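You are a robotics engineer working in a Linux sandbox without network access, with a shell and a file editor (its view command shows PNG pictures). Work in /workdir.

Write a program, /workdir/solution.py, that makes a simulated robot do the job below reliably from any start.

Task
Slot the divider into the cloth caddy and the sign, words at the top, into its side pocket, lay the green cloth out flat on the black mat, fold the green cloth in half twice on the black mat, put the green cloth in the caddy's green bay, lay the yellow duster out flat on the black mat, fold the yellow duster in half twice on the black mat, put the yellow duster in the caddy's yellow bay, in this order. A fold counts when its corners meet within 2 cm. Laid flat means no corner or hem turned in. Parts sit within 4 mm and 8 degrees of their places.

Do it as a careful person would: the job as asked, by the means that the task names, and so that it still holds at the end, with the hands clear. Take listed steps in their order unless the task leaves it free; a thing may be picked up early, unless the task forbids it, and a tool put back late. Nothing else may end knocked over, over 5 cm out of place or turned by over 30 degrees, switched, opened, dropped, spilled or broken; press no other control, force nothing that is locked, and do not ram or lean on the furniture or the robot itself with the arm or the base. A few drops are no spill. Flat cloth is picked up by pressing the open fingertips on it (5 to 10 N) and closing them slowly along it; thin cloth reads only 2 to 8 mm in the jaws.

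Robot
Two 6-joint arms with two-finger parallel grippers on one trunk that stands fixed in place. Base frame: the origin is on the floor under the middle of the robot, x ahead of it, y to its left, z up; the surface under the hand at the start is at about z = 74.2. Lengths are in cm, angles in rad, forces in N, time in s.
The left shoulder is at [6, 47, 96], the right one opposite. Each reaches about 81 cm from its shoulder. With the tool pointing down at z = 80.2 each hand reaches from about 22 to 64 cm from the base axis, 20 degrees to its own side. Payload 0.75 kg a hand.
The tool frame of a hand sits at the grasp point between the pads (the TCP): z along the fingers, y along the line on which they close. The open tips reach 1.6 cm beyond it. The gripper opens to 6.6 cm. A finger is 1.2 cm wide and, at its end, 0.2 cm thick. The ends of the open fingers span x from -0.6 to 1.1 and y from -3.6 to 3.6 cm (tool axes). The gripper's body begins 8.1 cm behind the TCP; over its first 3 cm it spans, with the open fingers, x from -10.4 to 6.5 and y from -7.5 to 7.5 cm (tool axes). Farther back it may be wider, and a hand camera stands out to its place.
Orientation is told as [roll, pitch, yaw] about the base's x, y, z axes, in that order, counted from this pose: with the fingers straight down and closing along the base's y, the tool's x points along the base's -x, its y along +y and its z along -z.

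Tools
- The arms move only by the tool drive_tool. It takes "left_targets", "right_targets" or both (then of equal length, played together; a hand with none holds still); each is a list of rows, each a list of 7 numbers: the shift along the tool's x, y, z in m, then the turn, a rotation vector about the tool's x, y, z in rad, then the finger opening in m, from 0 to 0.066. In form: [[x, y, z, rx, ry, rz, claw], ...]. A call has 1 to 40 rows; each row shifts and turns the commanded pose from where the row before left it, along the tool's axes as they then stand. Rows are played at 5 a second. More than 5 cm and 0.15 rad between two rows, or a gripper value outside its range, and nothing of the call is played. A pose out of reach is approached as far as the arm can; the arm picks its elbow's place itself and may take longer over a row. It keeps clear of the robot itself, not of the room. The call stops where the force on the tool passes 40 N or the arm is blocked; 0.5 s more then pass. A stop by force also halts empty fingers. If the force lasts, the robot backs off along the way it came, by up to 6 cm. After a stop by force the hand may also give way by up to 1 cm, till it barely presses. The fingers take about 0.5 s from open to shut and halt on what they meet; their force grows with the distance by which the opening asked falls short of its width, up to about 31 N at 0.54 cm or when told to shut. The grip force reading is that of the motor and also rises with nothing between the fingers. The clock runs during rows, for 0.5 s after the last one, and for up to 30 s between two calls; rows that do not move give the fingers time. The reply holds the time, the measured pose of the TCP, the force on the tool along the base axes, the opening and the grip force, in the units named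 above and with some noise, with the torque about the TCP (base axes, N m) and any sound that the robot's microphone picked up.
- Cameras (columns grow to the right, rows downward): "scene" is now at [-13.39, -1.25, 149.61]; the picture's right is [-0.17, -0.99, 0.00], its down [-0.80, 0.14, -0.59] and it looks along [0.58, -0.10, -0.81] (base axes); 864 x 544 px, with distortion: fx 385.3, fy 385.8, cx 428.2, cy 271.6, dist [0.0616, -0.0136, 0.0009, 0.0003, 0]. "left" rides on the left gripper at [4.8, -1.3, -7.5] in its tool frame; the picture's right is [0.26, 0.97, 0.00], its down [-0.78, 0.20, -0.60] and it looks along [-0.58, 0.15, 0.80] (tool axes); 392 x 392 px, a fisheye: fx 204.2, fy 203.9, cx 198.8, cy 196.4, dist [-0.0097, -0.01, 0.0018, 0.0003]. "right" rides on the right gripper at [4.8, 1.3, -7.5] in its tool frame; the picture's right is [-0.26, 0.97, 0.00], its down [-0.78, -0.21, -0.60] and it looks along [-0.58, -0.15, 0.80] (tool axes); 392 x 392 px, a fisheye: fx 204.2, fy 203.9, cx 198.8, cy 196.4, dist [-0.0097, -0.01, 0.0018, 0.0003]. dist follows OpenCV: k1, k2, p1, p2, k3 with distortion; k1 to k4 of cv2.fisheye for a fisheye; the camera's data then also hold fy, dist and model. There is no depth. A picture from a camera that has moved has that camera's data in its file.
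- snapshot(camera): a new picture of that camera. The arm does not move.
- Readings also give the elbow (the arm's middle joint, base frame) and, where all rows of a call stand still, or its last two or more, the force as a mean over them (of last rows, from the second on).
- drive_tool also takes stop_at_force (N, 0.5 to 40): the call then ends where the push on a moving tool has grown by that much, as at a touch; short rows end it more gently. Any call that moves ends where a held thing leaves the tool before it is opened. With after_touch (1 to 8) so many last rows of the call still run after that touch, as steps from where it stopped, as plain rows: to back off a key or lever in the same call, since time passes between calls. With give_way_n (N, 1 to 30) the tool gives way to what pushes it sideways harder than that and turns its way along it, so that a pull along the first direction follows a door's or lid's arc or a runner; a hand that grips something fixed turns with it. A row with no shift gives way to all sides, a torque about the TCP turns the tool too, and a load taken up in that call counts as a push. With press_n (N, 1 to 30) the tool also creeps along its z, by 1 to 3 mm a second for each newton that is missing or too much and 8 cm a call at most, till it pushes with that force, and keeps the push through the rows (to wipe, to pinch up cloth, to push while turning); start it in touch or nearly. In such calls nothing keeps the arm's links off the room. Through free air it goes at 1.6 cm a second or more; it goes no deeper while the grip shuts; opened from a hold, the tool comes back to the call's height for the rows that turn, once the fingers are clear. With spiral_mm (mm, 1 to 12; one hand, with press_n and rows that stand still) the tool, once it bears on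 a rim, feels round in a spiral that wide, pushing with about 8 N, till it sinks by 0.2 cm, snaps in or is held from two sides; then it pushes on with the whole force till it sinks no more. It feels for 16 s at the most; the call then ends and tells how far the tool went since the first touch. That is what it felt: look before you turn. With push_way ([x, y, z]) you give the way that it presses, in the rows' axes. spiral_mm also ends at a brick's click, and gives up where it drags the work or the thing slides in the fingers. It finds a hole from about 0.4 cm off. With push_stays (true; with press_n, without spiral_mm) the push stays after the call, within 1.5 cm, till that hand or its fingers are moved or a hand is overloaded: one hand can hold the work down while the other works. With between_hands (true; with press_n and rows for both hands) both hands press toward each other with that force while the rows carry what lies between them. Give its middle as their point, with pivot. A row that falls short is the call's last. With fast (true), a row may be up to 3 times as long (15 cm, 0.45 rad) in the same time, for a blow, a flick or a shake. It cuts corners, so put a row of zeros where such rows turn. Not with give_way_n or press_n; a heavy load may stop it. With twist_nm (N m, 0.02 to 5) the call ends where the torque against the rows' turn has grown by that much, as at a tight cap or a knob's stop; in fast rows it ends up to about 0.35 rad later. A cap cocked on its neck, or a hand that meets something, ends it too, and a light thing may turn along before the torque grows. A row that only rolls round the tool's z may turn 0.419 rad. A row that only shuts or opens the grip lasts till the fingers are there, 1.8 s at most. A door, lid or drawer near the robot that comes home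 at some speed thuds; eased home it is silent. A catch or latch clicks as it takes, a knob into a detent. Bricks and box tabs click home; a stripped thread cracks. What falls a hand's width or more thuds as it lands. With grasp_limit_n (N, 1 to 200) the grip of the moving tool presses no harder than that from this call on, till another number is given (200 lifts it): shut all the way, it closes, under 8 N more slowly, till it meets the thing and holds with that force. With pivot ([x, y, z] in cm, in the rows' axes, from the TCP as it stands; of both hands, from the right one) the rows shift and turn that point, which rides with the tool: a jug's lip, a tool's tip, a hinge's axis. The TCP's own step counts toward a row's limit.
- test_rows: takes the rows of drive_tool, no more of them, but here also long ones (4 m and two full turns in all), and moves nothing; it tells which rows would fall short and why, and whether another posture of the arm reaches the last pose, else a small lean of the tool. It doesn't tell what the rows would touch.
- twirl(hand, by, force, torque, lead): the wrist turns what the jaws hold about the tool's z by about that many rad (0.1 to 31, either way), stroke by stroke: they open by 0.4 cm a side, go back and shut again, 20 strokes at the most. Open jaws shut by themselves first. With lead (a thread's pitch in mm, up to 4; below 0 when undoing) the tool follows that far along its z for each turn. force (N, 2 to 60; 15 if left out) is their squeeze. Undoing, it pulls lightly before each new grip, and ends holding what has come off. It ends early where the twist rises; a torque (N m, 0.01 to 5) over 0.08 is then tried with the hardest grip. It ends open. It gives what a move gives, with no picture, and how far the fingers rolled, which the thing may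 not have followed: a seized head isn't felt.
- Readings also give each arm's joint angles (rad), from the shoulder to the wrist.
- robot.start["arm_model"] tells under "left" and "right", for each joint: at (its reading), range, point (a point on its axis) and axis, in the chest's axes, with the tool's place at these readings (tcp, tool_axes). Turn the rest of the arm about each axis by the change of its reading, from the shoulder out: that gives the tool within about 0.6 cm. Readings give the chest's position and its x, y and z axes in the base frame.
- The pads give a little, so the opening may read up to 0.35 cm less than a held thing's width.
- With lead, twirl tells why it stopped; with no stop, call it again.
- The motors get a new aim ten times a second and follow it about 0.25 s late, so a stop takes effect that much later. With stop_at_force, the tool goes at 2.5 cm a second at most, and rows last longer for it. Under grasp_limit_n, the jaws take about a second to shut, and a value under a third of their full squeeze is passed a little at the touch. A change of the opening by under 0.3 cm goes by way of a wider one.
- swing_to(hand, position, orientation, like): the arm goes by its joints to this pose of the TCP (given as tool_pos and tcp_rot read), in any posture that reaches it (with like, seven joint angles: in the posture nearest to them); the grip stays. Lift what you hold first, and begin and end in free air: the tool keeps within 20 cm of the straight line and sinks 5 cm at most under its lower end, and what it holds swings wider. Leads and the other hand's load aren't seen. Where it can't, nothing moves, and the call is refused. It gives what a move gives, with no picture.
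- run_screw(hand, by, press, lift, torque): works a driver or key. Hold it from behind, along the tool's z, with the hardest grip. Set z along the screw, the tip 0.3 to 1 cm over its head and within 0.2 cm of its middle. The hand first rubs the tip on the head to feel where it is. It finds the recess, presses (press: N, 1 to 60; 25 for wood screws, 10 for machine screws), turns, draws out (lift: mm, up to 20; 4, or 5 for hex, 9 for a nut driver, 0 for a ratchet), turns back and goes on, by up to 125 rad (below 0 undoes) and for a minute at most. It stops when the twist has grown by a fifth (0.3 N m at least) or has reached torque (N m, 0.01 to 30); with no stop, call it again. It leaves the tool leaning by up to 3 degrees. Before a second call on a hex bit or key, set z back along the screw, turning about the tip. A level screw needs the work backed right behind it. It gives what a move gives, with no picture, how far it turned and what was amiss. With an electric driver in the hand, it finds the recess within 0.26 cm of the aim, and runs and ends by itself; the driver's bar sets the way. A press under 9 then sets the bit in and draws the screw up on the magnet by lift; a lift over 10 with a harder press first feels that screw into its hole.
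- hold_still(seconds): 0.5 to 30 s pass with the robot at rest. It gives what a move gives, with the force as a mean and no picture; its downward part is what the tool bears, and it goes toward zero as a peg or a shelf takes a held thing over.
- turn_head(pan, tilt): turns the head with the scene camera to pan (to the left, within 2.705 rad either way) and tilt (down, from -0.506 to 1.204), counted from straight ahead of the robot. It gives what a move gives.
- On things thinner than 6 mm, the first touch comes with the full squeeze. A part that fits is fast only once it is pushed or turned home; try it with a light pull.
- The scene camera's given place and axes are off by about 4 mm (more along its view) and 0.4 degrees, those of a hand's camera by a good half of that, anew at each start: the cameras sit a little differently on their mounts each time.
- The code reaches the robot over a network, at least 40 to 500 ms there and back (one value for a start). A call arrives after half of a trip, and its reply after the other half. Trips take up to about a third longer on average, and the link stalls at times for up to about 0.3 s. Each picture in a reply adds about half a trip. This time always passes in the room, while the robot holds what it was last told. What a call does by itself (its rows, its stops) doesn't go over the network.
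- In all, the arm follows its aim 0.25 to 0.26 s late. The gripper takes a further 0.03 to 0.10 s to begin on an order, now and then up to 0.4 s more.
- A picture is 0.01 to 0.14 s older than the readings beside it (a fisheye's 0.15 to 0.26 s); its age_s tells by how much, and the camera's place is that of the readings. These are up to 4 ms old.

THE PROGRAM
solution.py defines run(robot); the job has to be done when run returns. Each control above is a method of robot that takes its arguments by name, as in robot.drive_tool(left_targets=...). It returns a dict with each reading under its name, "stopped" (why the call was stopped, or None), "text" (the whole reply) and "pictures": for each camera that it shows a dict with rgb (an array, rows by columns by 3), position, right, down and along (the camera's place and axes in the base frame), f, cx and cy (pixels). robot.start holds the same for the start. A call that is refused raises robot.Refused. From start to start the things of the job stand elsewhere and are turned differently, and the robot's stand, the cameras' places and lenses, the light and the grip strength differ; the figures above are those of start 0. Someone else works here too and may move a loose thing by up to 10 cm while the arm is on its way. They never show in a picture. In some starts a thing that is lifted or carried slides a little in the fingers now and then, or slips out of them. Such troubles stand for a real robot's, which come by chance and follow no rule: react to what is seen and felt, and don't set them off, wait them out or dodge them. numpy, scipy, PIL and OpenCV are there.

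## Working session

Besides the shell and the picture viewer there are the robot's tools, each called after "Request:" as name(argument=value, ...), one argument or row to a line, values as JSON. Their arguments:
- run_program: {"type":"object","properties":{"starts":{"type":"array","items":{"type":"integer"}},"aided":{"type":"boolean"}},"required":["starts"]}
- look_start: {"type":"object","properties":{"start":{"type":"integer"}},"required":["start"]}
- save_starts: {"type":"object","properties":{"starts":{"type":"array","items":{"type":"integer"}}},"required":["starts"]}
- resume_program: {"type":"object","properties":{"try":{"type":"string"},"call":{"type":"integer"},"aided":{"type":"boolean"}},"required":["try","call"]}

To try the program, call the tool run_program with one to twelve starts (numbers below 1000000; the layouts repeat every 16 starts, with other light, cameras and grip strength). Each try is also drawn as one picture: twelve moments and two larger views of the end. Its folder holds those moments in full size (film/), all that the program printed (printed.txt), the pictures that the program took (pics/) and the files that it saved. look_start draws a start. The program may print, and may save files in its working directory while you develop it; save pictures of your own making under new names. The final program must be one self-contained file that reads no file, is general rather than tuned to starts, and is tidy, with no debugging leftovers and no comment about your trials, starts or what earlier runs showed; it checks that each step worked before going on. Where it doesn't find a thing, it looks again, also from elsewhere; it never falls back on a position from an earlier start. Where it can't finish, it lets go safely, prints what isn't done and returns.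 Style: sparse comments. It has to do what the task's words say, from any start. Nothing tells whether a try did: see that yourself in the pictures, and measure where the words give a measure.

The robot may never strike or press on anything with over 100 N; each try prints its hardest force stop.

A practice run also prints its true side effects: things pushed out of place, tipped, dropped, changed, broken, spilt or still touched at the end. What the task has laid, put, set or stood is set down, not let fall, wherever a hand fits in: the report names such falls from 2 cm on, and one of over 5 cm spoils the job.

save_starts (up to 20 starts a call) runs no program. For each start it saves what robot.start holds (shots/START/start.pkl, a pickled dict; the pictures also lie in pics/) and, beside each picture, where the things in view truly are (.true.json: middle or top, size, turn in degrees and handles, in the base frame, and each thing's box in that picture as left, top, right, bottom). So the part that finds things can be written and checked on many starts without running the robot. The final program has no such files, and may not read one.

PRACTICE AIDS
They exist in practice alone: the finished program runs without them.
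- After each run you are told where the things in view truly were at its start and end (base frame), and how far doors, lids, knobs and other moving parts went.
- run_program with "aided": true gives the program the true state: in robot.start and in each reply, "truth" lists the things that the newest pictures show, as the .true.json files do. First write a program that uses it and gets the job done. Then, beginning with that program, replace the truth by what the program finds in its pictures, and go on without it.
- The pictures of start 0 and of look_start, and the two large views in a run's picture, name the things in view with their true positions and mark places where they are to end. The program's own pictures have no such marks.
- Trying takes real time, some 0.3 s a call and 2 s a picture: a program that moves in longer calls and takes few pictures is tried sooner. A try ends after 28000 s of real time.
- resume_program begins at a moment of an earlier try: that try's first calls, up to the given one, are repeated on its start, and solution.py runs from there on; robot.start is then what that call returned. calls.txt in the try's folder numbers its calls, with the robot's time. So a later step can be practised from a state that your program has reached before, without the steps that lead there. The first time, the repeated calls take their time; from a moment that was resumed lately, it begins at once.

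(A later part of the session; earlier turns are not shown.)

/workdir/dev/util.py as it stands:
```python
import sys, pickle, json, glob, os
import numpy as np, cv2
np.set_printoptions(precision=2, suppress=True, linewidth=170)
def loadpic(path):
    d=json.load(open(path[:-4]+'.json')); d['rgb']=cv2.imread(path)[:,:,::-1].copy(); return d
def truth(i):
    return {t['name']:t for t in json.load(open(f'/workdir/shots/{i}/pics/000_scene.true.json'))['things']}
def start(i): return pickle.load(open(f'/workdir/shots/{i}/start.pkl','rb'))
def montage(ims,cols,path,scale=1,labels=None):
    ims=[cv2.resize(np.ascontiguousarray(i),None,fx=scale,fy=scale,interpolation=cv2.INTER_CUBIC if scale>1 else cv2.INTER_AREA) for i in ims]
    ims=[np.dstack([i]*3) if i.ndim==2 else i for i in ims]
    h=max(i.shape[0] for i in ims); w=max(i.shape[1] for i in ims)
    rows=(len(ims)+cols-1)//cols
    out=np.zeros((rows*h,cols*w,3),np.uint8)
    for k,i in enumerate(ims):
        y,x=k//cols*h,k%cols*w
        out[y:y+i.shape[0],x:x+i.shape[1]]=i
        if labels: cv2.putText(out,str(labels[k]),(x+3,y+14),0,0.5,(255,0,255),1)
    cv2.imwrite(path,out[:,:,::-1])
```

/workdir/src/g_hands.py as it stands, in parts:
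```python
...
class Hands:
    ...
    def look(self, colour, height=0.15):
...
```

View /workdir/v/a.png

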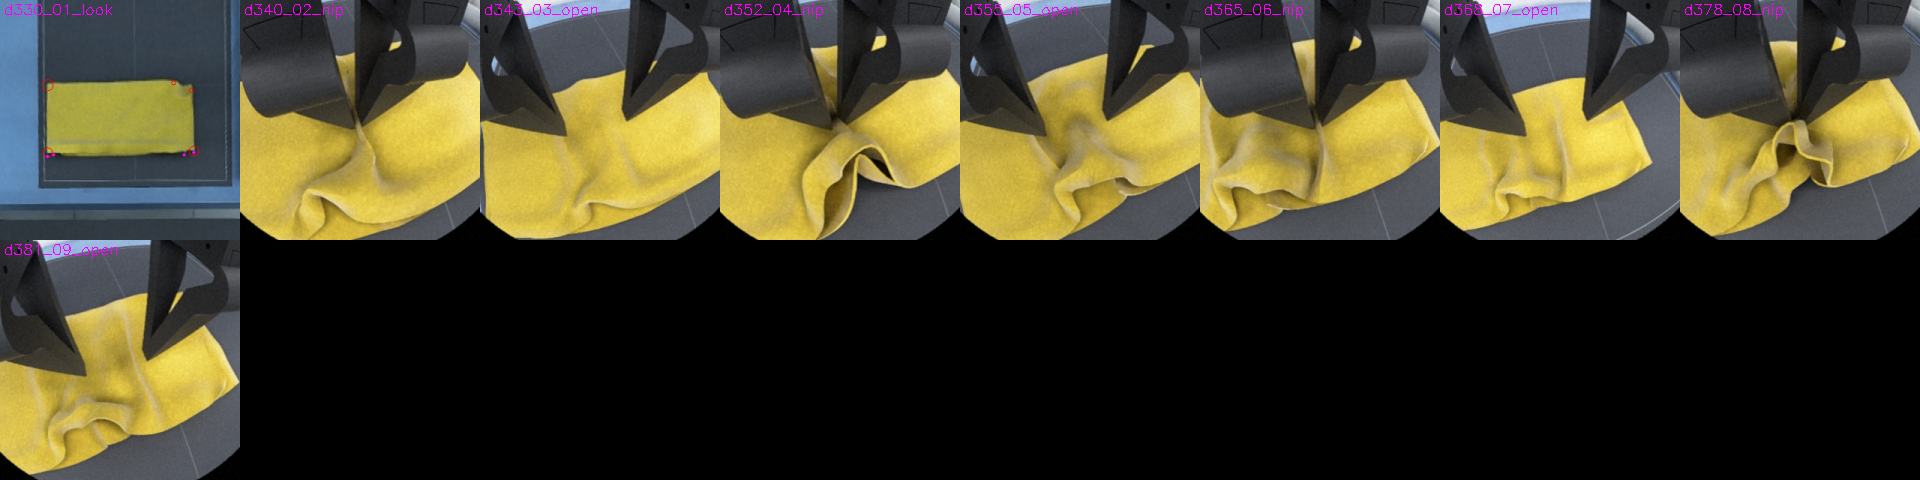

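```bash
cd /workdir; cat dev/m.py dev/r.sh dev/s.sh dev/t_m.py dev/mock.py dev/p_x.py; for s in 52; do grep -v "^     \[" runs/034_start$s/log.txt | cut -c1-170 | sed -n 1,400p | awk '/LOOK/{c++} c>=1' | head -120; done
```

```text
exec(open('/workdir/dev/util.py').read())
# usage: m.py run pattern [cols] [scale] [first] [last]
run,pat=sys.argv[1],sys.argv[2]
cols=int(sys.argv[3]) if len(sys.argv)>3 else 4; scale=float(sys.argv[4]) if len(sys.argv)>4 else 1
fs=sorted(sum([glob.glob(f'/workdir/runs/{r}/{p}') for r in run.split(',') for p in pat.split(',')],[]))
if len(sys.argv)>5: fs=fs[int(sys.argv[5]):int(sys.argv[6]) if len(sys.argv)>6 else None]
ims=[]
for f in fs:
    im=cv2.imread(f)[:,:,::-1]
    if im.shape[1]==864: im=im[20:412,200:592]
    ims.append(im)
montage(ims,cols,'/workdir/v/a.png',scale,[(f.split('/')[3][9:]+' ' if ',' in run or '*' in run else '')+os.path.basename(f)[:-4] for f in fs]); print(len(fs))
cd /workdir; N=${1:-$(ls runs | tail -1 | cut -c1-3)}
for r in runs/${N}_*; do echo "== ${r#runs/} seat-tries $(grep -c SEAT $r/log.txt) looks $(grep -c ^LOOK $r/log.txt) alerts $(grep -c '^   !' $r/log.txt)"; grep "^M \|Error\|Trouble:" $r/log.txt | sed 's/^M //; s/  */ /g; s/\[ /[/g; s/ \]/]/g' | cut -c1-170; done
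cd /workdir; date; R=$(ls runs | tail -1); grep -v '^     \[' runs/$R/log.txt | cut -c1-200; python dev/m.py $R 'd*.png' ${1:-6} ${2:-0.8}
exec(open('/workdir/dev/mock.py').read())
for run in ('025_start34','025_start48'):
  for colour in (GREEN,YELLOW):
    w=load(run); h=H[0]=Hands(w); sp=Spreader(h,colour,28.0); f=Folder(sp,0.3); X.edge=colour==GREEN
    print(run,colour)
    _s=Hands.span; Hands.span=lambda s:min(_s(s),25)
    for far in (0,1):
        o=shape(w,(44.3,sp.middle),(28,28),0.03); sp.doubtful=[c.xy for c in o.corners if (c.xy[0]>44)!=far]
        h.stand_by(); sp.open_further(o); print('t',FR.time)
    Hands.span=_s
    h.stand_by(); f.fold_once(o,sp.square(o)); print('f1',FR.time)
    h.stand_by(); f.fold_again(shape(w,(39,sp.middle),(14,28))); print('f2',FR.time)
    h.stand_by(); f.stow(shape(w,(39,-5.5 if X.edge else -2),(14,14))); print('stow',FR.time); w.rig.park()
    o=shape(w,(38,30),(12,16)); h.stand_by(); sp.open_further(o); print('trail',FR.time); h.stand_by()
    h.recover()
    o=shape(w,w.bay(YELLOW).pos,(12,13)); h.stand_by(); sp.open_further(o); print('tray',FR.time); h.stand_by()
exec(open('/workdir/dev/util.py').read())
src=''.join(open(f).read() for f in sorted(glob.glob('/workdir/src/[a-y]_*.py')))
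os.makedirs('/tmp/mock',exist_ok=True); os.chdir('/tmp/mock')
exec(src+open('/workdir/dev/dbg.py').read())
def P(*a): print(*a)
class FR: n=0; time=0; truth={}
ROBOT[0]=FR
for k in ('DBG_look','DBG_note','DBG_shot','DBG_aim','DBG_hand','measure'): globals()[k]=lambda *a,**k:None
def load(run):
    f=sorted(glob.glob(f'/workdir/runs/{run}/ck*.pkl'))[0]
    sp,n,tr=_Un(open(f,'rb')).load(); w=sp.world
    w.edge=w.plan.xy[w.table & (np.abs(w.plan.xy[..., 1]) < 15), 0].min(); w.gaze=(0,.9)
    fit=Fitter(w); w.fitted=list(fit.plates); return w
def fake_play(self,paths,**k):
    h=H[0]; worst={}
    n=max(len(p) for p in paths.values())
    for i in range(n):
        for a,p in paths.items():
            a.aim=a.sent=a.read=p[min(i,len(p)-1)]; a.width=max(a.aim.grip,0.4)
            worst[a.name+' slack']=min(worst.get(a.name+' slack',99),a.slack(a.aim)); worst[a.name+' room']=min(worst.get(a.name+' room',99),h.room(a,a.goal.opened(a.aim.grip)))
            worst[a.name+' z']=min(worst.get(a.name+' z',99),(a.goal@a.body(a.aim.grip))[:,2].min()-SURFACE+1)
        worst['gap']=min(worst.get('gap',99),gap(*((a,a.goal.opened(a.aim.grip)) for a in self.arms))-1.5)
    bad={k:round(v,1) for k,v in worst.items() if v<0.3}
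    if bad: print('   BAD',n,bad,[a.goal.tip for a in paths],[s.function for s in __import__('inspect').stack()[2:5]])
    FR.time+=n*.2+.5
Rig.play=fake_play
Hands.locate=lambda *a:np.zeros(6)
H=[None]
def shape(w,c,size,yaw=0,z=0.15):
    return Outline(w.plan,w.plan.fill(rectangle(level(c,0,yaw),size)),SURFACE+z)
@guarded
def run(robot):
    rig=Rig(robot); w=World(rig); rig.park(); w.survey(); w.calibrate(); f=Fitter(w); f.place(f.divider); f.place(f.sign)
    h=Hands(w)
    if cloth(h,GREEN): cloth(h,YELLOW)
LOOK 74 t 109.4 wall 99 held [] area 0.23 (0.2, [[44.0, 34.7, 75.1], [35.5, 30.0, 74.3], [30.8, 21.4, 74.3], [45.0, 33.8, 75.9]])
   locate left [ 0.18 -0.18] [-0.1  0.1] 86 0.025 1283
   pinched left 0.6 at [31.46 20.62] [ 0.31 -0.06  0.24] 119.5
LOOK 83 t 130.3 wall 144 held ['left'] area 0.51 (0.52, [[26.6, -4.1, 75.8], [49.4, 9.7, 74.5], [36.5, 32.4, 77.1], [38.9, 12.6, 74.4]])
   locate right [-0.72  0.24] [0. 0.] 0 0.035 1260
   pinched right 0.6 at [27.41  1.64] [0.85 0.2  0.72] 141.7
   span 33.0 32.8
   span 35.0 34.7
   span 37.0 36.3
   span 39.0 37.7
   spread 37.1 hem False leading [-0.98 -1.  ] middle -3.0866180643536056
LOOK 98 t 157.7 wall 217 held ['left', 'right'] area 0.42 (0.4, [[49.9, -26.2, 76.1], [35.9, -5.1, 74.5], [51.1, 15.7, 76.1], [35.9, -5.0, 75.1]])
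   locate right [-0.84  2.16] [-0.2  -0.03] 56 0.054 1270
   MISHAP the cloth is not where it was seen
LOOK 109 t 181.4 wall 274 held [] area 0.29 (0.28, [[49.8, -16.0, 75.5], [38.6, 8.6, 74.5], [50.4, -1.8, 77.6], [38.3, 8.3, 75.0]])
   locate left [-0.42 -0.36] [0.01 0.03] 108 0.047 1238
   pinched left 0.87 at [38.79  7.61] [ 0.24 -0.17  1.02] 193.9
LOOK 120 t 204.5 wall 328 held ['left'] area 0.29 (0.25, [[31.3, 7.5, 75.2], [32.2, 33.1, 74.4], [44.7, 14.3, 74.5], [36.0, 31.6, 76.0]])
   locate right [0.06 0.84] [-0.31  0.02] 60 0.024 1341
   pinched right 0.67 at [31.47 11.14] [0.37 0.67 0.83] 217.3
   span 21.7 21.2
   span 23.7 22.0
   spread 21.4 hem True leading [-0.78 -1.  ] middle -3.0866180643536056
LOOK 137 t 240.8 wall 427 held [] area 0.49 (0.48, [[22.2, -8.2, 71.8], [23.8, 17.8, 74.2], [38.6, 21.4, 74.3], [25.0, 17.9, 75.0]])
   hem 0.79 [23.63 18.36] [21.6  -7.39]
   locate left [-0.12 -0.24] [0.02 0.08] 60 0.011 1230
   pinched left 0.41 at [39.69 20.93] [ 0.36 -0.38  0.25] 252.3
LOOK 148 t 262.7 wall 471 held ['left'] area 0.44 (0.44, [[32.7, -1.6, 74.8], [31.5, 13.1, 75.8], [36.5, 32.8, 76.1], [46.0, 10.2, 74.7]])
   locate right [-0.36  0.12] [0. 0.] 0 0.011 1307
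   pinched right 0.43 at [32.17  0.04] [0.81 0.21 0.53] 275.2
   span 33.5 33.3
   span 35.5 35.3
   span 37.5 37.0
   spread 36.4 hem False leading [ 0.96 -1.  ] middle -3.0866180643536056
LOOK 163 t 289.5 wall 538 held ['left', 'right'] area 0.49 (0.46, [[50.9, -22.1, 75.9], [36.2, -3.7, 75.3], [51.8, 15.9, 74.9], [34.1, -2.8, 74.7]])
   hem 0.66 [51.57 15.97] [34.   -2.44]
   locate left [-0.48  0.  ] [-0.02  0.07] 68 0.029 1325
   locate right [0.12 0.18] [-0.18  0.02] 60 0.01 1388
   pinched left 0.31 at [50.4  15.24] [ 0.28 -0.35  0.77] 304.1
   pinched right 0.08 at [34.93 -1.25] [ 1.13 -0.1   0.79] 304.1
   MISHAP the cloth slipped
LOOK 180 t 323.1 wall 610 held [] area 0.31 (0.29, [[52.5, -13.3, 74.7], [37.7, 6.5, 75.1], [53.4, 0.8, 77.2], [35.5, 7.4, 75.2]])
   pinched left 1.63 at [47.75  0.75] [ 0.34 -0.38  1.06] 335.7
LOOK 191 t 346.2 wall 671 held ['left'] area 0.16 (0.19, [[35.5, 16.6, 75.5], [37.4, 29.3, 74.3], [40.5, 27.3, 79.7], [35.4, 27.8, 74.2]])
   ! 192 348.1 ['stopped in row 2 (left hand): the force on the tool passed its limit at 42 N (the readings are from after the stop); the commanded pose is now the measur
LOOK 195 t 353.1 wall 689 held [] area 0.23 (0.21, [[37.6, 16.5, 75.3], [38.5, 29.5, 74.8], [40.4, 26.1, 80.2], [36.6, 27.9, 74.2]])
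   locate left [-0.18  0.48] [0. 0.] 0 0.03 1257
   pinched left 0.47 at [40.12 19.97] [ 0.29 -0.15  0.45] 368.8
LOOK 206 t 381.3 wall 743 held ['left'] area 0.49 (0.48, [[34.7, 35.2, 77.6], [39.2, 14.7, 74.2], [43.2, -2.4, 74.5], [36.7, 14.0, 74.2]])
   locate right [-0.66  0.24] [0. 0.] 0 0.012 1367
   pinched right 0.3 at [46.37  1.77] [0.02 1.01 0.75] 392.8
   span 31.6 30.7
   spread 30.1 hem False leading [0.39 1.  ] middle -3.0866180643536056
LOOK 218 t 408.2 wall 840 held ['left', 'right'] area 0.48 (0.45, [[56.4, 9.1, 78.7], [39.0, -2.5, 74.5], [52.4, -21.2, 76.6], [35.3, -0.6, 74.5]])
   locate right [0.12 0.66] [-0.11  0.  ] 57 0.018 1434
   pinched right 0.36 at [36.14  0.94] [0.67 0.66 0.84] 423.1
   span 21.5 21.2
   span 23.5 22.4
   spread 21.8 hem True leading [ 0.09 -1.  ] middle -3.0866180643536056
   ! 235 448.9 ['stopped in row 21 (right hand): the held thing left the tool; the commanded pose is now the measured one']
LOOK 237 t 453.0 wall 966 held [] area 0.65 (0.36, [[34.4, 36.6, 95.0], [35.3, 43.6, 74.6], [35.2, 16.2, 74.3], [46.5, 25.2, 74.8]])
   hem 0.76 [34.71 16.45] [53.39 29.16]
   hem 0.73 [35.22 44.46] [34.71 16.45]
   locate left [-0.06  0.12] [0. 0.] 0 0.025 1379
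   pinched left 0.44 at [36.15 16.88] [ 0.39 -0.08  0.49] 467.1
LOOK 248 t 478.6 wall 1029 held ['left'] area 0.54 (0.55, [[34.6, 34.0, 76.7], [36.6, 17.6, 74.2], [36.0, -2.8, 74.6], [40.1, 13.2, 74.6]])
   locate right [-0.42  0.24] [-0.18 -0.07] 48 0.01 1339
   pinched right 0.28 at [39.83  0.73] [-0.12  0.75  0.49] 489.7
   span 31.8 32.0
   span 33.8 33.7
   span 35.8 35.2
   span 37.8 36.2
   spread 35.6 hem False leading [-0.28  1.  ] middle -3.0866180643536056
LOOK 263 t 506.2 wall 1108 held ['left', 'right'] area 0.49 (0.46, [[53.7, 15.1, 76.7], [37.5, -4.1, 74.5], [48.5, -24.0, 75.6], [33.7, -2.0, 74.5]])
   hem 0.98 [33.61 -1.64] [ 50.47 -23.74]
   hem 0.4 [33.61 -1.64] [ 52.3  -21.18]
   locate left [-0.3  -0.18] [ 0.05 -0.12] 89 0.114 1289
   locate right [2.28 2.58] [ 0.1 -0.1] 172 0.113 1124
   MISHAP the cloth is not where it was seen
LOOK 271 t 521.9 wall 1145 held [] area 0.62 (0.37, [[34.4, 37.6, 94.4], [32.4, 31.3, 74.3], [47.5, 13.2, 74.3], [28.4, 33.4, 74.3]])
   hem 1.05 [28.06 33.67] [46.97 13.43]
   hem 0.59 [55.15 46.06] [28.06 33.67]
   hem 0.51 [48.92 47.46] [28.06 33.67]
   locate left [ 1.86 -0.54] [0. 0.] 0 0.171 1222
   pinched left 0.77 at [54.57 43.93] [ 0.42 -0.08  0.41] 540.9
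LOOK 282 t 552.1 wall 1241 held ['left'] area 0.4 (0.39, [[35.4, 34.1, 80.4], [37.5, 20.8, 74.6], [41.6, 0.1, 74.5], [37.8, 22.1, 74.3]])
   locate right [-0.6   0.24] [0. 0.] 0 0.015 1292
   pinched right 0.42 at [42.71  1.11] [-0.34  1.2   0.62] 564.9
   span 31.2 31.3
   span 33.2 32.9
   span 35.2 34.3
   spread 33.7 hem False leading [0.53 1.  ] middle -3.0866180643536056
LOOK 297 t 579.3 wall 1343 held ['left', 'right'] area 0.39 (0.37, [[49.4, 14.6, 79.9], [39.1, 1.1, 74.5], [51.4, -20.4, 75.3], [38.0, 0.4, 75.1]])
   locate left [0.   1.56] [-0.08 -0.04] 97 0.1 1235
   pinched left 0.49 at [39.07 -0.38] [ 0.72 -0.31  0.52] 595.0
   span 25.8 25.5
   span 27.8 27.6
   span 29.8 29.6
   span 31.8 31.5
   span 33.8 33.4
   span 35.8 35.0
   spread 34.4 hem False leading [-1.    0.55] middle -2.5866180643536056
LOOK 317 t 612.6 wall 1429 held ['right', 'left'] area 0.41 (0.38, [[51.4, 18.1, 76.7], [37.0, -2.5, 74.5], [51.9, -20.0, 75.3], [36.4, -1.5, 75.0]])
   locate right [0.18 0.24] [-0.16 -0.01] 56 0.012 1362
   pinched right 0.35 at [37.17  0.04] [1.05 0.32 0.85] 628.7
   span 21.0 19.6
   spread 19.0 hem False leading [-0.79 -1.  ] middle -3.0866180643536056
Traceback (most recent call last):
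  File "solution.py", line 1779, in run
    try: fn(ROBOT[0])
         ~~^^^^^^^^^^
  File "solution.py", line 1919, in run
    if cloth(h,GREEN): cloth(h,YELLOW)
       ~~~~~^^^^^^^^^
  File "solution.py", line 1905, in cloth
    o,c=sp.lay_flat(f.middle_pinches); measure(f,'flat',o)
        ~~~~~~~~~~~^^^^^^^^^^^^^^^^^^
  File "solution.py", line 1639, in lay_flat
    raise Trouble("it could not be laid out flat")
<run_path>.Trouble: it could not be laid out flat
```

```bash
cd /workdir; python dev/m.py 034_start52 '*look*' 10 0.6
```

```text
Traceback (most recent call last):
  File "/workdir/dev/m.py", line 9, in <module>
    im=cv2.imread(f)[:,:,::-1]
       ~~~~~~~~~~~~~^^^^^^^^^^
TypeError: 'NoneType' object is not subscriptable
```

View /workdir/v/a.png

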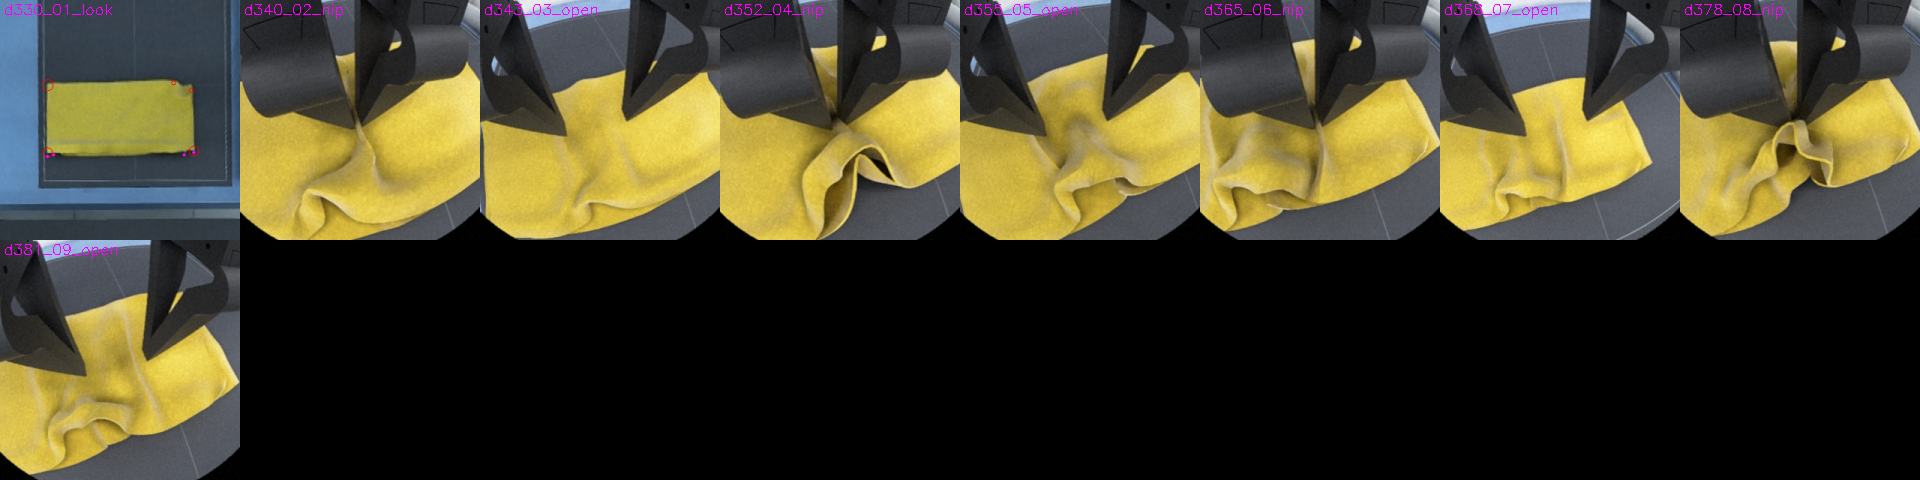

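```bash
cd /workdir; python dev/m.py 034_start52 'd*look.png' 10 0.6
```

```text
20
```

View /workdir/v/a.png

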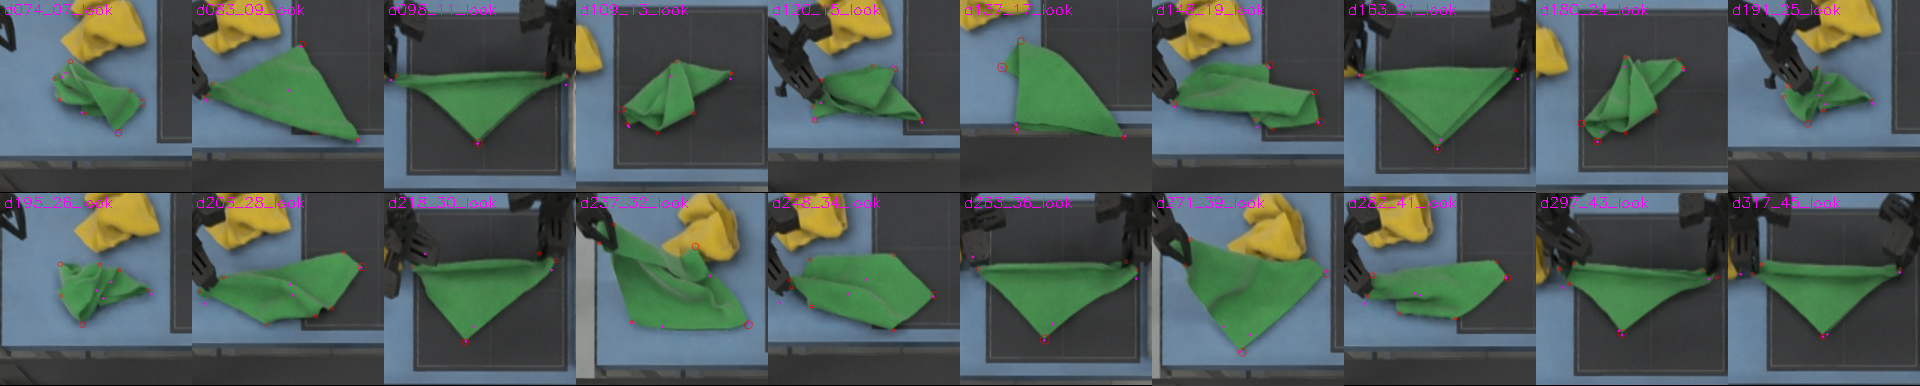

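```bash
cd /workdir; cat > dev/looks.py <<'E'
exec(open('/workdir/dev/util.py').read())
# usage: looks.py NNN starts(comma or *) colour(g|y|a) maxcols scale
import re
N,starts,col=sys.argv[1:4]; cols=int(sys.argv[4]); scale=float(sys.argv[5]); skip=int(sys.argv[6]) if len(sys.argv)>6 else 0
runs=sorted(glob.glob(f'/workdir/runs/{N}_*')) if starts=='*' else [f'/workdir/runs/{N}_start{s}' for s in starts.split(',')]
ims=[];labs=[]
for r in runs:
    row=[]
    for f in sorted(glob.glob(r+'/d*look.png'),key=lambda f:int(re.findall(r'/d(\d+)_',f)[0])):
        im=cv2.imread(f)[:,:,::-1]; c=im[100:220,100:220].reshape(-1,3).astype(int)
        g=((c[:,1]>c[:,0]+30)&(c[:,1]>c[:,2]+30)).sum(); y=((c[:,0]>c[:,2]+60)&(c[:,1]>c[:,2]+60)).sum()
        if col=='a' or (col=='g')==(g>y): row.append((im,r.split('start')[1]+':'+re.findall(r'/d(\d+)_',f)[0]))
    row=row[skip:skip+cols]
    if not row: continue
    row+=[(np.zeros((320,320,3),np.uint8),'')]*(cols-len(row))
    ims+=[a for a,b in row]; labs+=[b for a,b in row]
montage(ims,cols,'/workdir/v/a.png',scale,labs)
E
python dev/looks.py 034 '*' g 12 0.5
```

```text
(no output)
```

View /workdir/v/a.png

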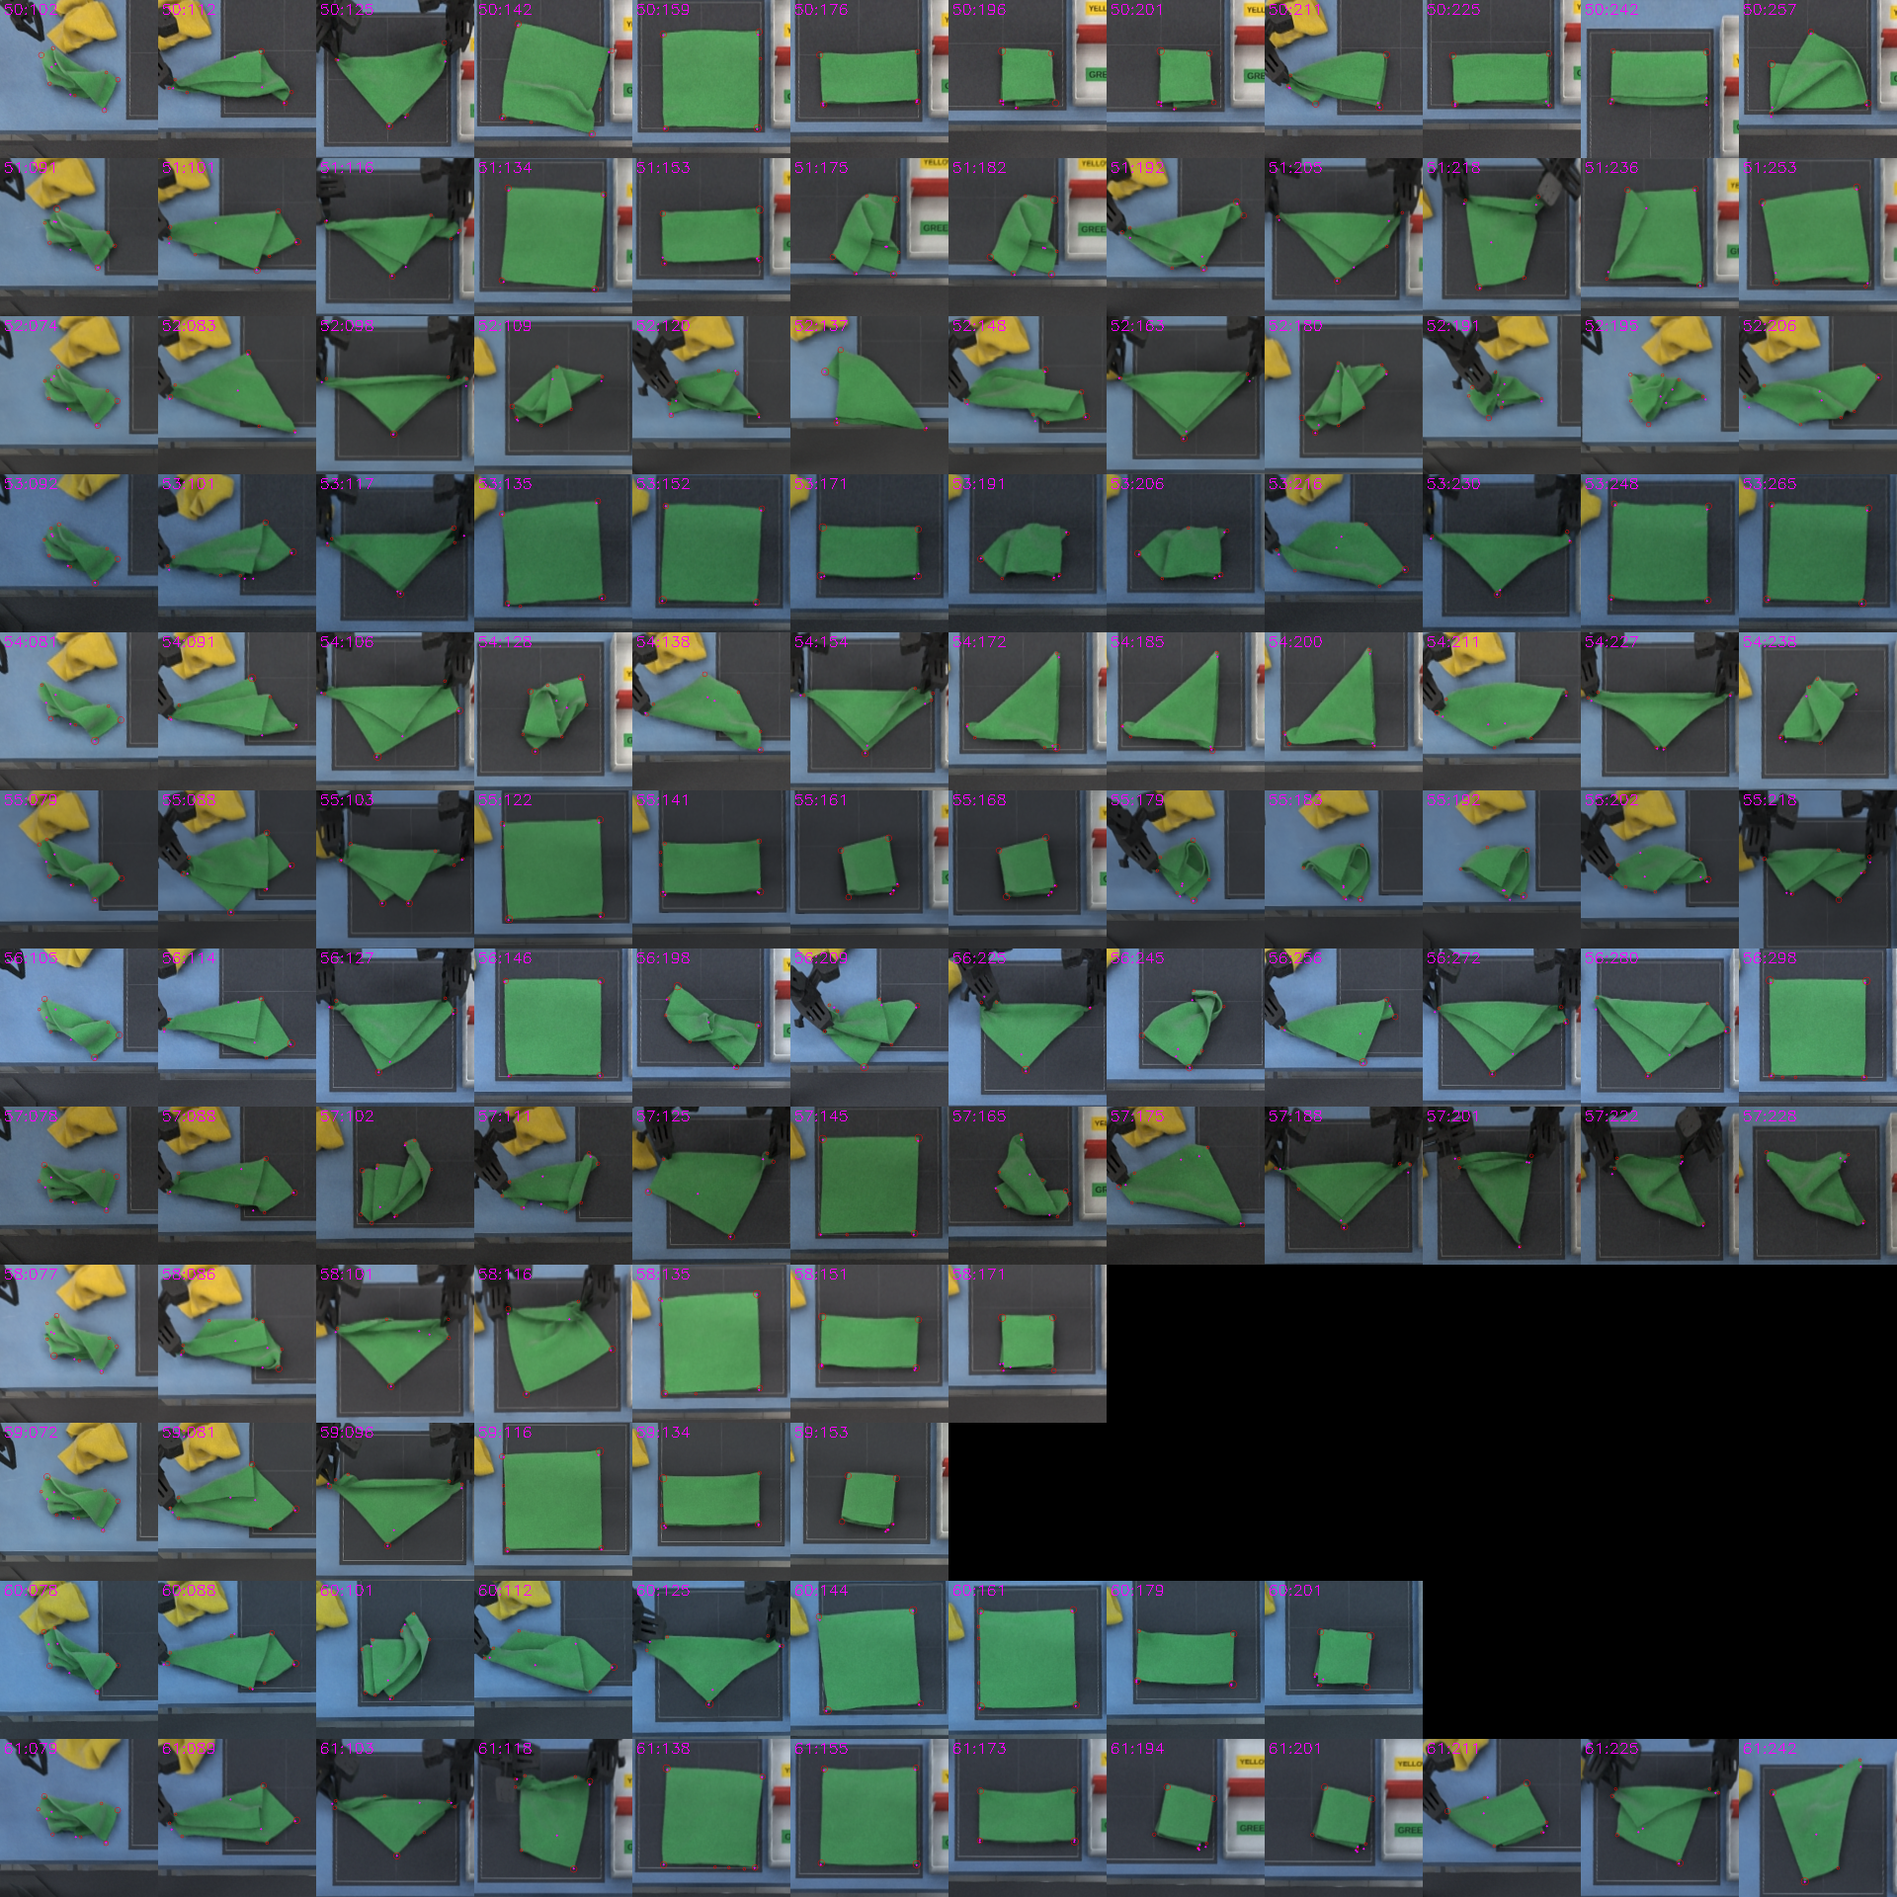

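```bash
cd /workdir; ls runs/034_start52/ | grep aim | tr '\n' ' '; python dev/m.py 034_start52 'd*aim.png' 8 0.75 7 30
```

```text
d076_08_aim.png d085_10_aim.png d102_12_aim.png d111_14_aim.png d122_16_aim.png d139_18_aim.png d150_20_aim.png d167_22_aim.png d168_23_aim.png d197_27_aim.png d208_29_aim.png d222_31_aim.png d239_33_aim.png d250_35_aim.png d267_37_aim.png d268_38_aim.png d273_40_aim.png d284_42_aim.png d301_44_aim.png d321_46_aim.png 13
```

View /workdir/v/a.png

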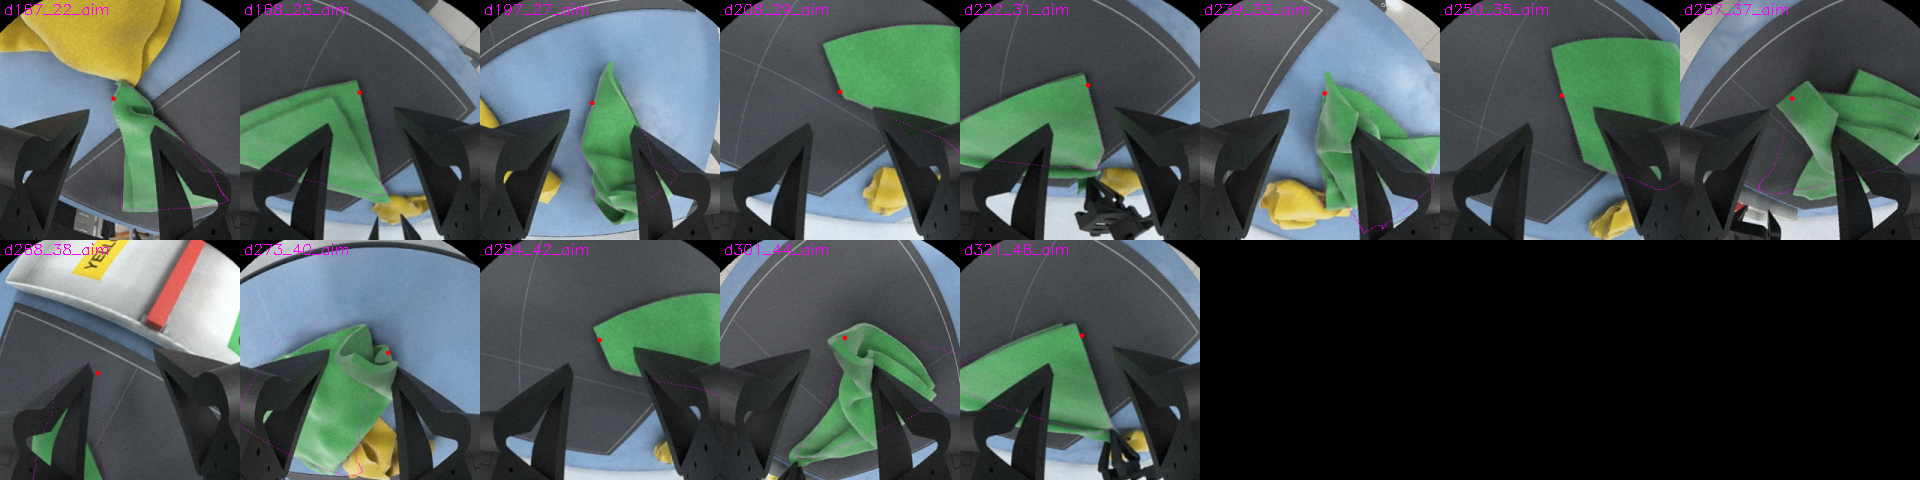

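```bash
cd /workdir; python - <<'E'
import glob,re
for r in sorted(glob.glob('runs/0[23][0-9]_*')):
    try: L=open(r+'/log.txt').read().split('\n')
    except: continue
    for l in L:
        if l.startswith('LOOK') and '[[' in l:
            try: c=eval(l[l.index('[['):l.rindex(']]')+2])
            except: continue
            z=max(q[2] for q in c)
            if z>82: print(r,l[:60],z)
E
grep -h '^   !' runs/034_*/log.txt | sed 's/^   ! [0-9]* [0-9.]* //; s/row [0-9]*/row N/; s/[0-9.]\+/N/g' | cut -c1-150 | sort | uniq -c | sort -rn; for s in 50 51 53 54 55 56 57 58 59 60 61; do echo "== $s"; grep -B2 '^   !' runs/034_start$s/log.txt | grep -v "^--\|^     \[" | cut -c1-130 | grep '^   !' | cut -c1-100 | head -8; done
```

```text
runs/034_start50 LOOK 329 t 605.7 wall 1173 held [] area 0.43 (0.38, [[62.5,  93.8
runs/034_start50 LOOK 334 t 614.0 wall 1195 held [] area 0.39 (0.31, [[62.4,  93.9
runs/034_start50 LOOK 339 t 623.1 wall 1223 held [] area 0.41 (0.31, [[62.3,  93.6
runs/034_start50 LOOK 348 t 636.4 wall 1270 held [] area 0.4 (0.32, [[61.9, 2 93.3
runs/034_start52 LOOK 237 t 453.0 wall 966 held [] area 0.65 (0.36, [[34.4, 3 95.0
runs/034_start52 LOOK 271 t 521.9 wall 1145 held [] area 0.62 (0.37, [[34.4,  94.4
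     17 ['left hand out of reach, approached as far as the arm can: row N (row N: the arm would meet the other arm; short by N cm and N rad)', 'right hand out
     12 ['stopped in row N (right hand): the held thing left the tool; the commanded pose is now the measured one']
      6 ['stopped in row N (left hand): the force on the tool passed its limit at N N (the readings are from after the stop); the commanded pose is now the me
      5 ['stopped in row N (left hand): the held thing left the tool; the commanded pose is now the measured one']
      3 ["right hand out of reach, approached as far as the arm can: row N (row N: the arm would meet the robot's body; short by N cm and N rad)"]
      1 ['the right tool went since the first touch: [N, N, -N]', 'stopped in row N (right hand): it sank and bears again, or is held from two sides; the comm
      1 ['the right tool went since the first touch: [-N, -N, -N]', 'stopped in row N (right hand): it sank and bears again, or is held from two sides; the co
      1 ['stopped in row N (right hand): the force on the tool passed its limit at N N (the readings are from after the stop); the commanded pose is now the m
      1 ['right hand out of reach, approached as far as the arm can: row N (row N: joint N at its end (N is at the shoulder); short by N cm and N rad)']
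      1 ['left hand out of reach, approached as far as the arm can: row N (row N: the arm is stretched; short by N cm and N rad)']
== 50
   ! 295 542.6 ['stopped in row 15 (right hand): the force on the tool passed its limit at 40 N (the
   ! 345 632.5 ['stopped in row 3 (left hand): the force on the tool passed its limit at 42 N (the r
   ! 357 663.7 ['stopped in row 17 (left hand): the force on the tool passed its limit at 43 N (the 
   ! 371 697.5 ['stopped in row 17 (left hand): the force on the tool passed its limit at 40 N (the 
   ! 394 745.5 ['stopped in row 2 (left hand): the force on the tool passed its limit at 46 N (the r
== 51
   ! 63 89.6 ['the right tool went since the first touch: [-0.41, -0.1, -3.6]', 'stopped in row 4 (r
== 53
   ! 38 52.1 ['stopped in row 10 (right hand): the held thing left the tool; the commanded pose is n
   ! 410 703.6 ['stopped in row 10 (right hand): the held thing left the tool; the commanded pose is
== 54
   ! 121 186.6 ['stopped in row 9 (left hand): the held thing left the tool; the commanded pose is n
   ! 170 280.6 ['stopped in row 17 (left hand): the force on the tool passed its limit at 48 N (the 
   ! 179 296.5 ['stopped in row 8 (right hand): the held thing left the tool; the commanded pose is 
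   ! 452 805.2 ['stopped in row 10 (left hand): the held thing left the tool; the commanded pose is 
   ! 455 810.6 ['stopped in row 1 (right hand): the held thing left the tool; the commanded pose is 
== 55
   ! 262 442.8 ['stopped in row 2 (right hand): the held thing left the tool; the commanded pose is 
   ! 589 1041.6 ["right hand out of reach, approached as far as the arm can: row 1 (row 1: the arm w
   ! 707 1245.2 ["right hand out of reach, approached as far as the arm can: row 1 (row 1: the arm w
== 56
   ! 98 146.3 ['the right tool went since the first touch: [0.1, 0.06, -2.11]', 'stopped in row 4 (r
   ! 159 275.8 ['left hand out of reach, approached as far as the arm can: row 1 (row 1: the arm wou
   ! 161 278.2 ['left hand out of reach, approached as far as the arm can: row 1 (row 1: the arm wou
   ! 163 280.2 ['left hand out of reach, approached as far as the arm can: row 1 (row 1: the arm wou
   ! 167 288.6 ['left hand out of reach, approached as far as the arm can: row 1 (row 1: the arm wou
   ! 169 290.8 ['left hand out of reach, approached as far as the arm can: row 3 (row 3: the arm wou
   ! 172 293.9 ['left hand out of reach, approached as far as the arm can: row 1 (row 1: the arm wou
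   ! 174 295.8 ['left hand out of reach, approached as far as the arm can: row 1 (row 1: the arm wou
== 57
   ! 95 173.6 ['stopped in row 10 (right hand): the held thing left the tool; the commanded pose is 
   ! 158 304.4 ['stopped in row 1 (left hand): the held thing left the tool; the commanded pose is n
   ! 243 472.6 ['left hand out of reach, approached as far as the arm can: row 2 (row 2: the arm is 
   ! 361 707.7 ['stopped in row 5 (right hand): the held thing left the tool; the commanded pose is 
   ! 410 804.3 ['stopped in row 4 (right hand): the held thing left the tool; the commanded pose is 
   ! 426 836.0 ['stopped in row 6 (left hand): the held thing left the tool; the commanded pose is n
== 58
== 59
== 60
   ! 94 149.9 ['stopped in row 10 (right hand): the held thing left the tool; the commanded pose is 
== 61
   ! 368 696.0 ['stopped in row 2 (left hand): the held thing left the tool; the commanded pose is n
   ! 432 820.1 ["right hand out of reach, approached as far as the arm can: row 1 (row 1: the arm wo
   ! 586 1126.9 ['stopped in row 2 (right hand): the held thing left the tool; the commanded pose is
```

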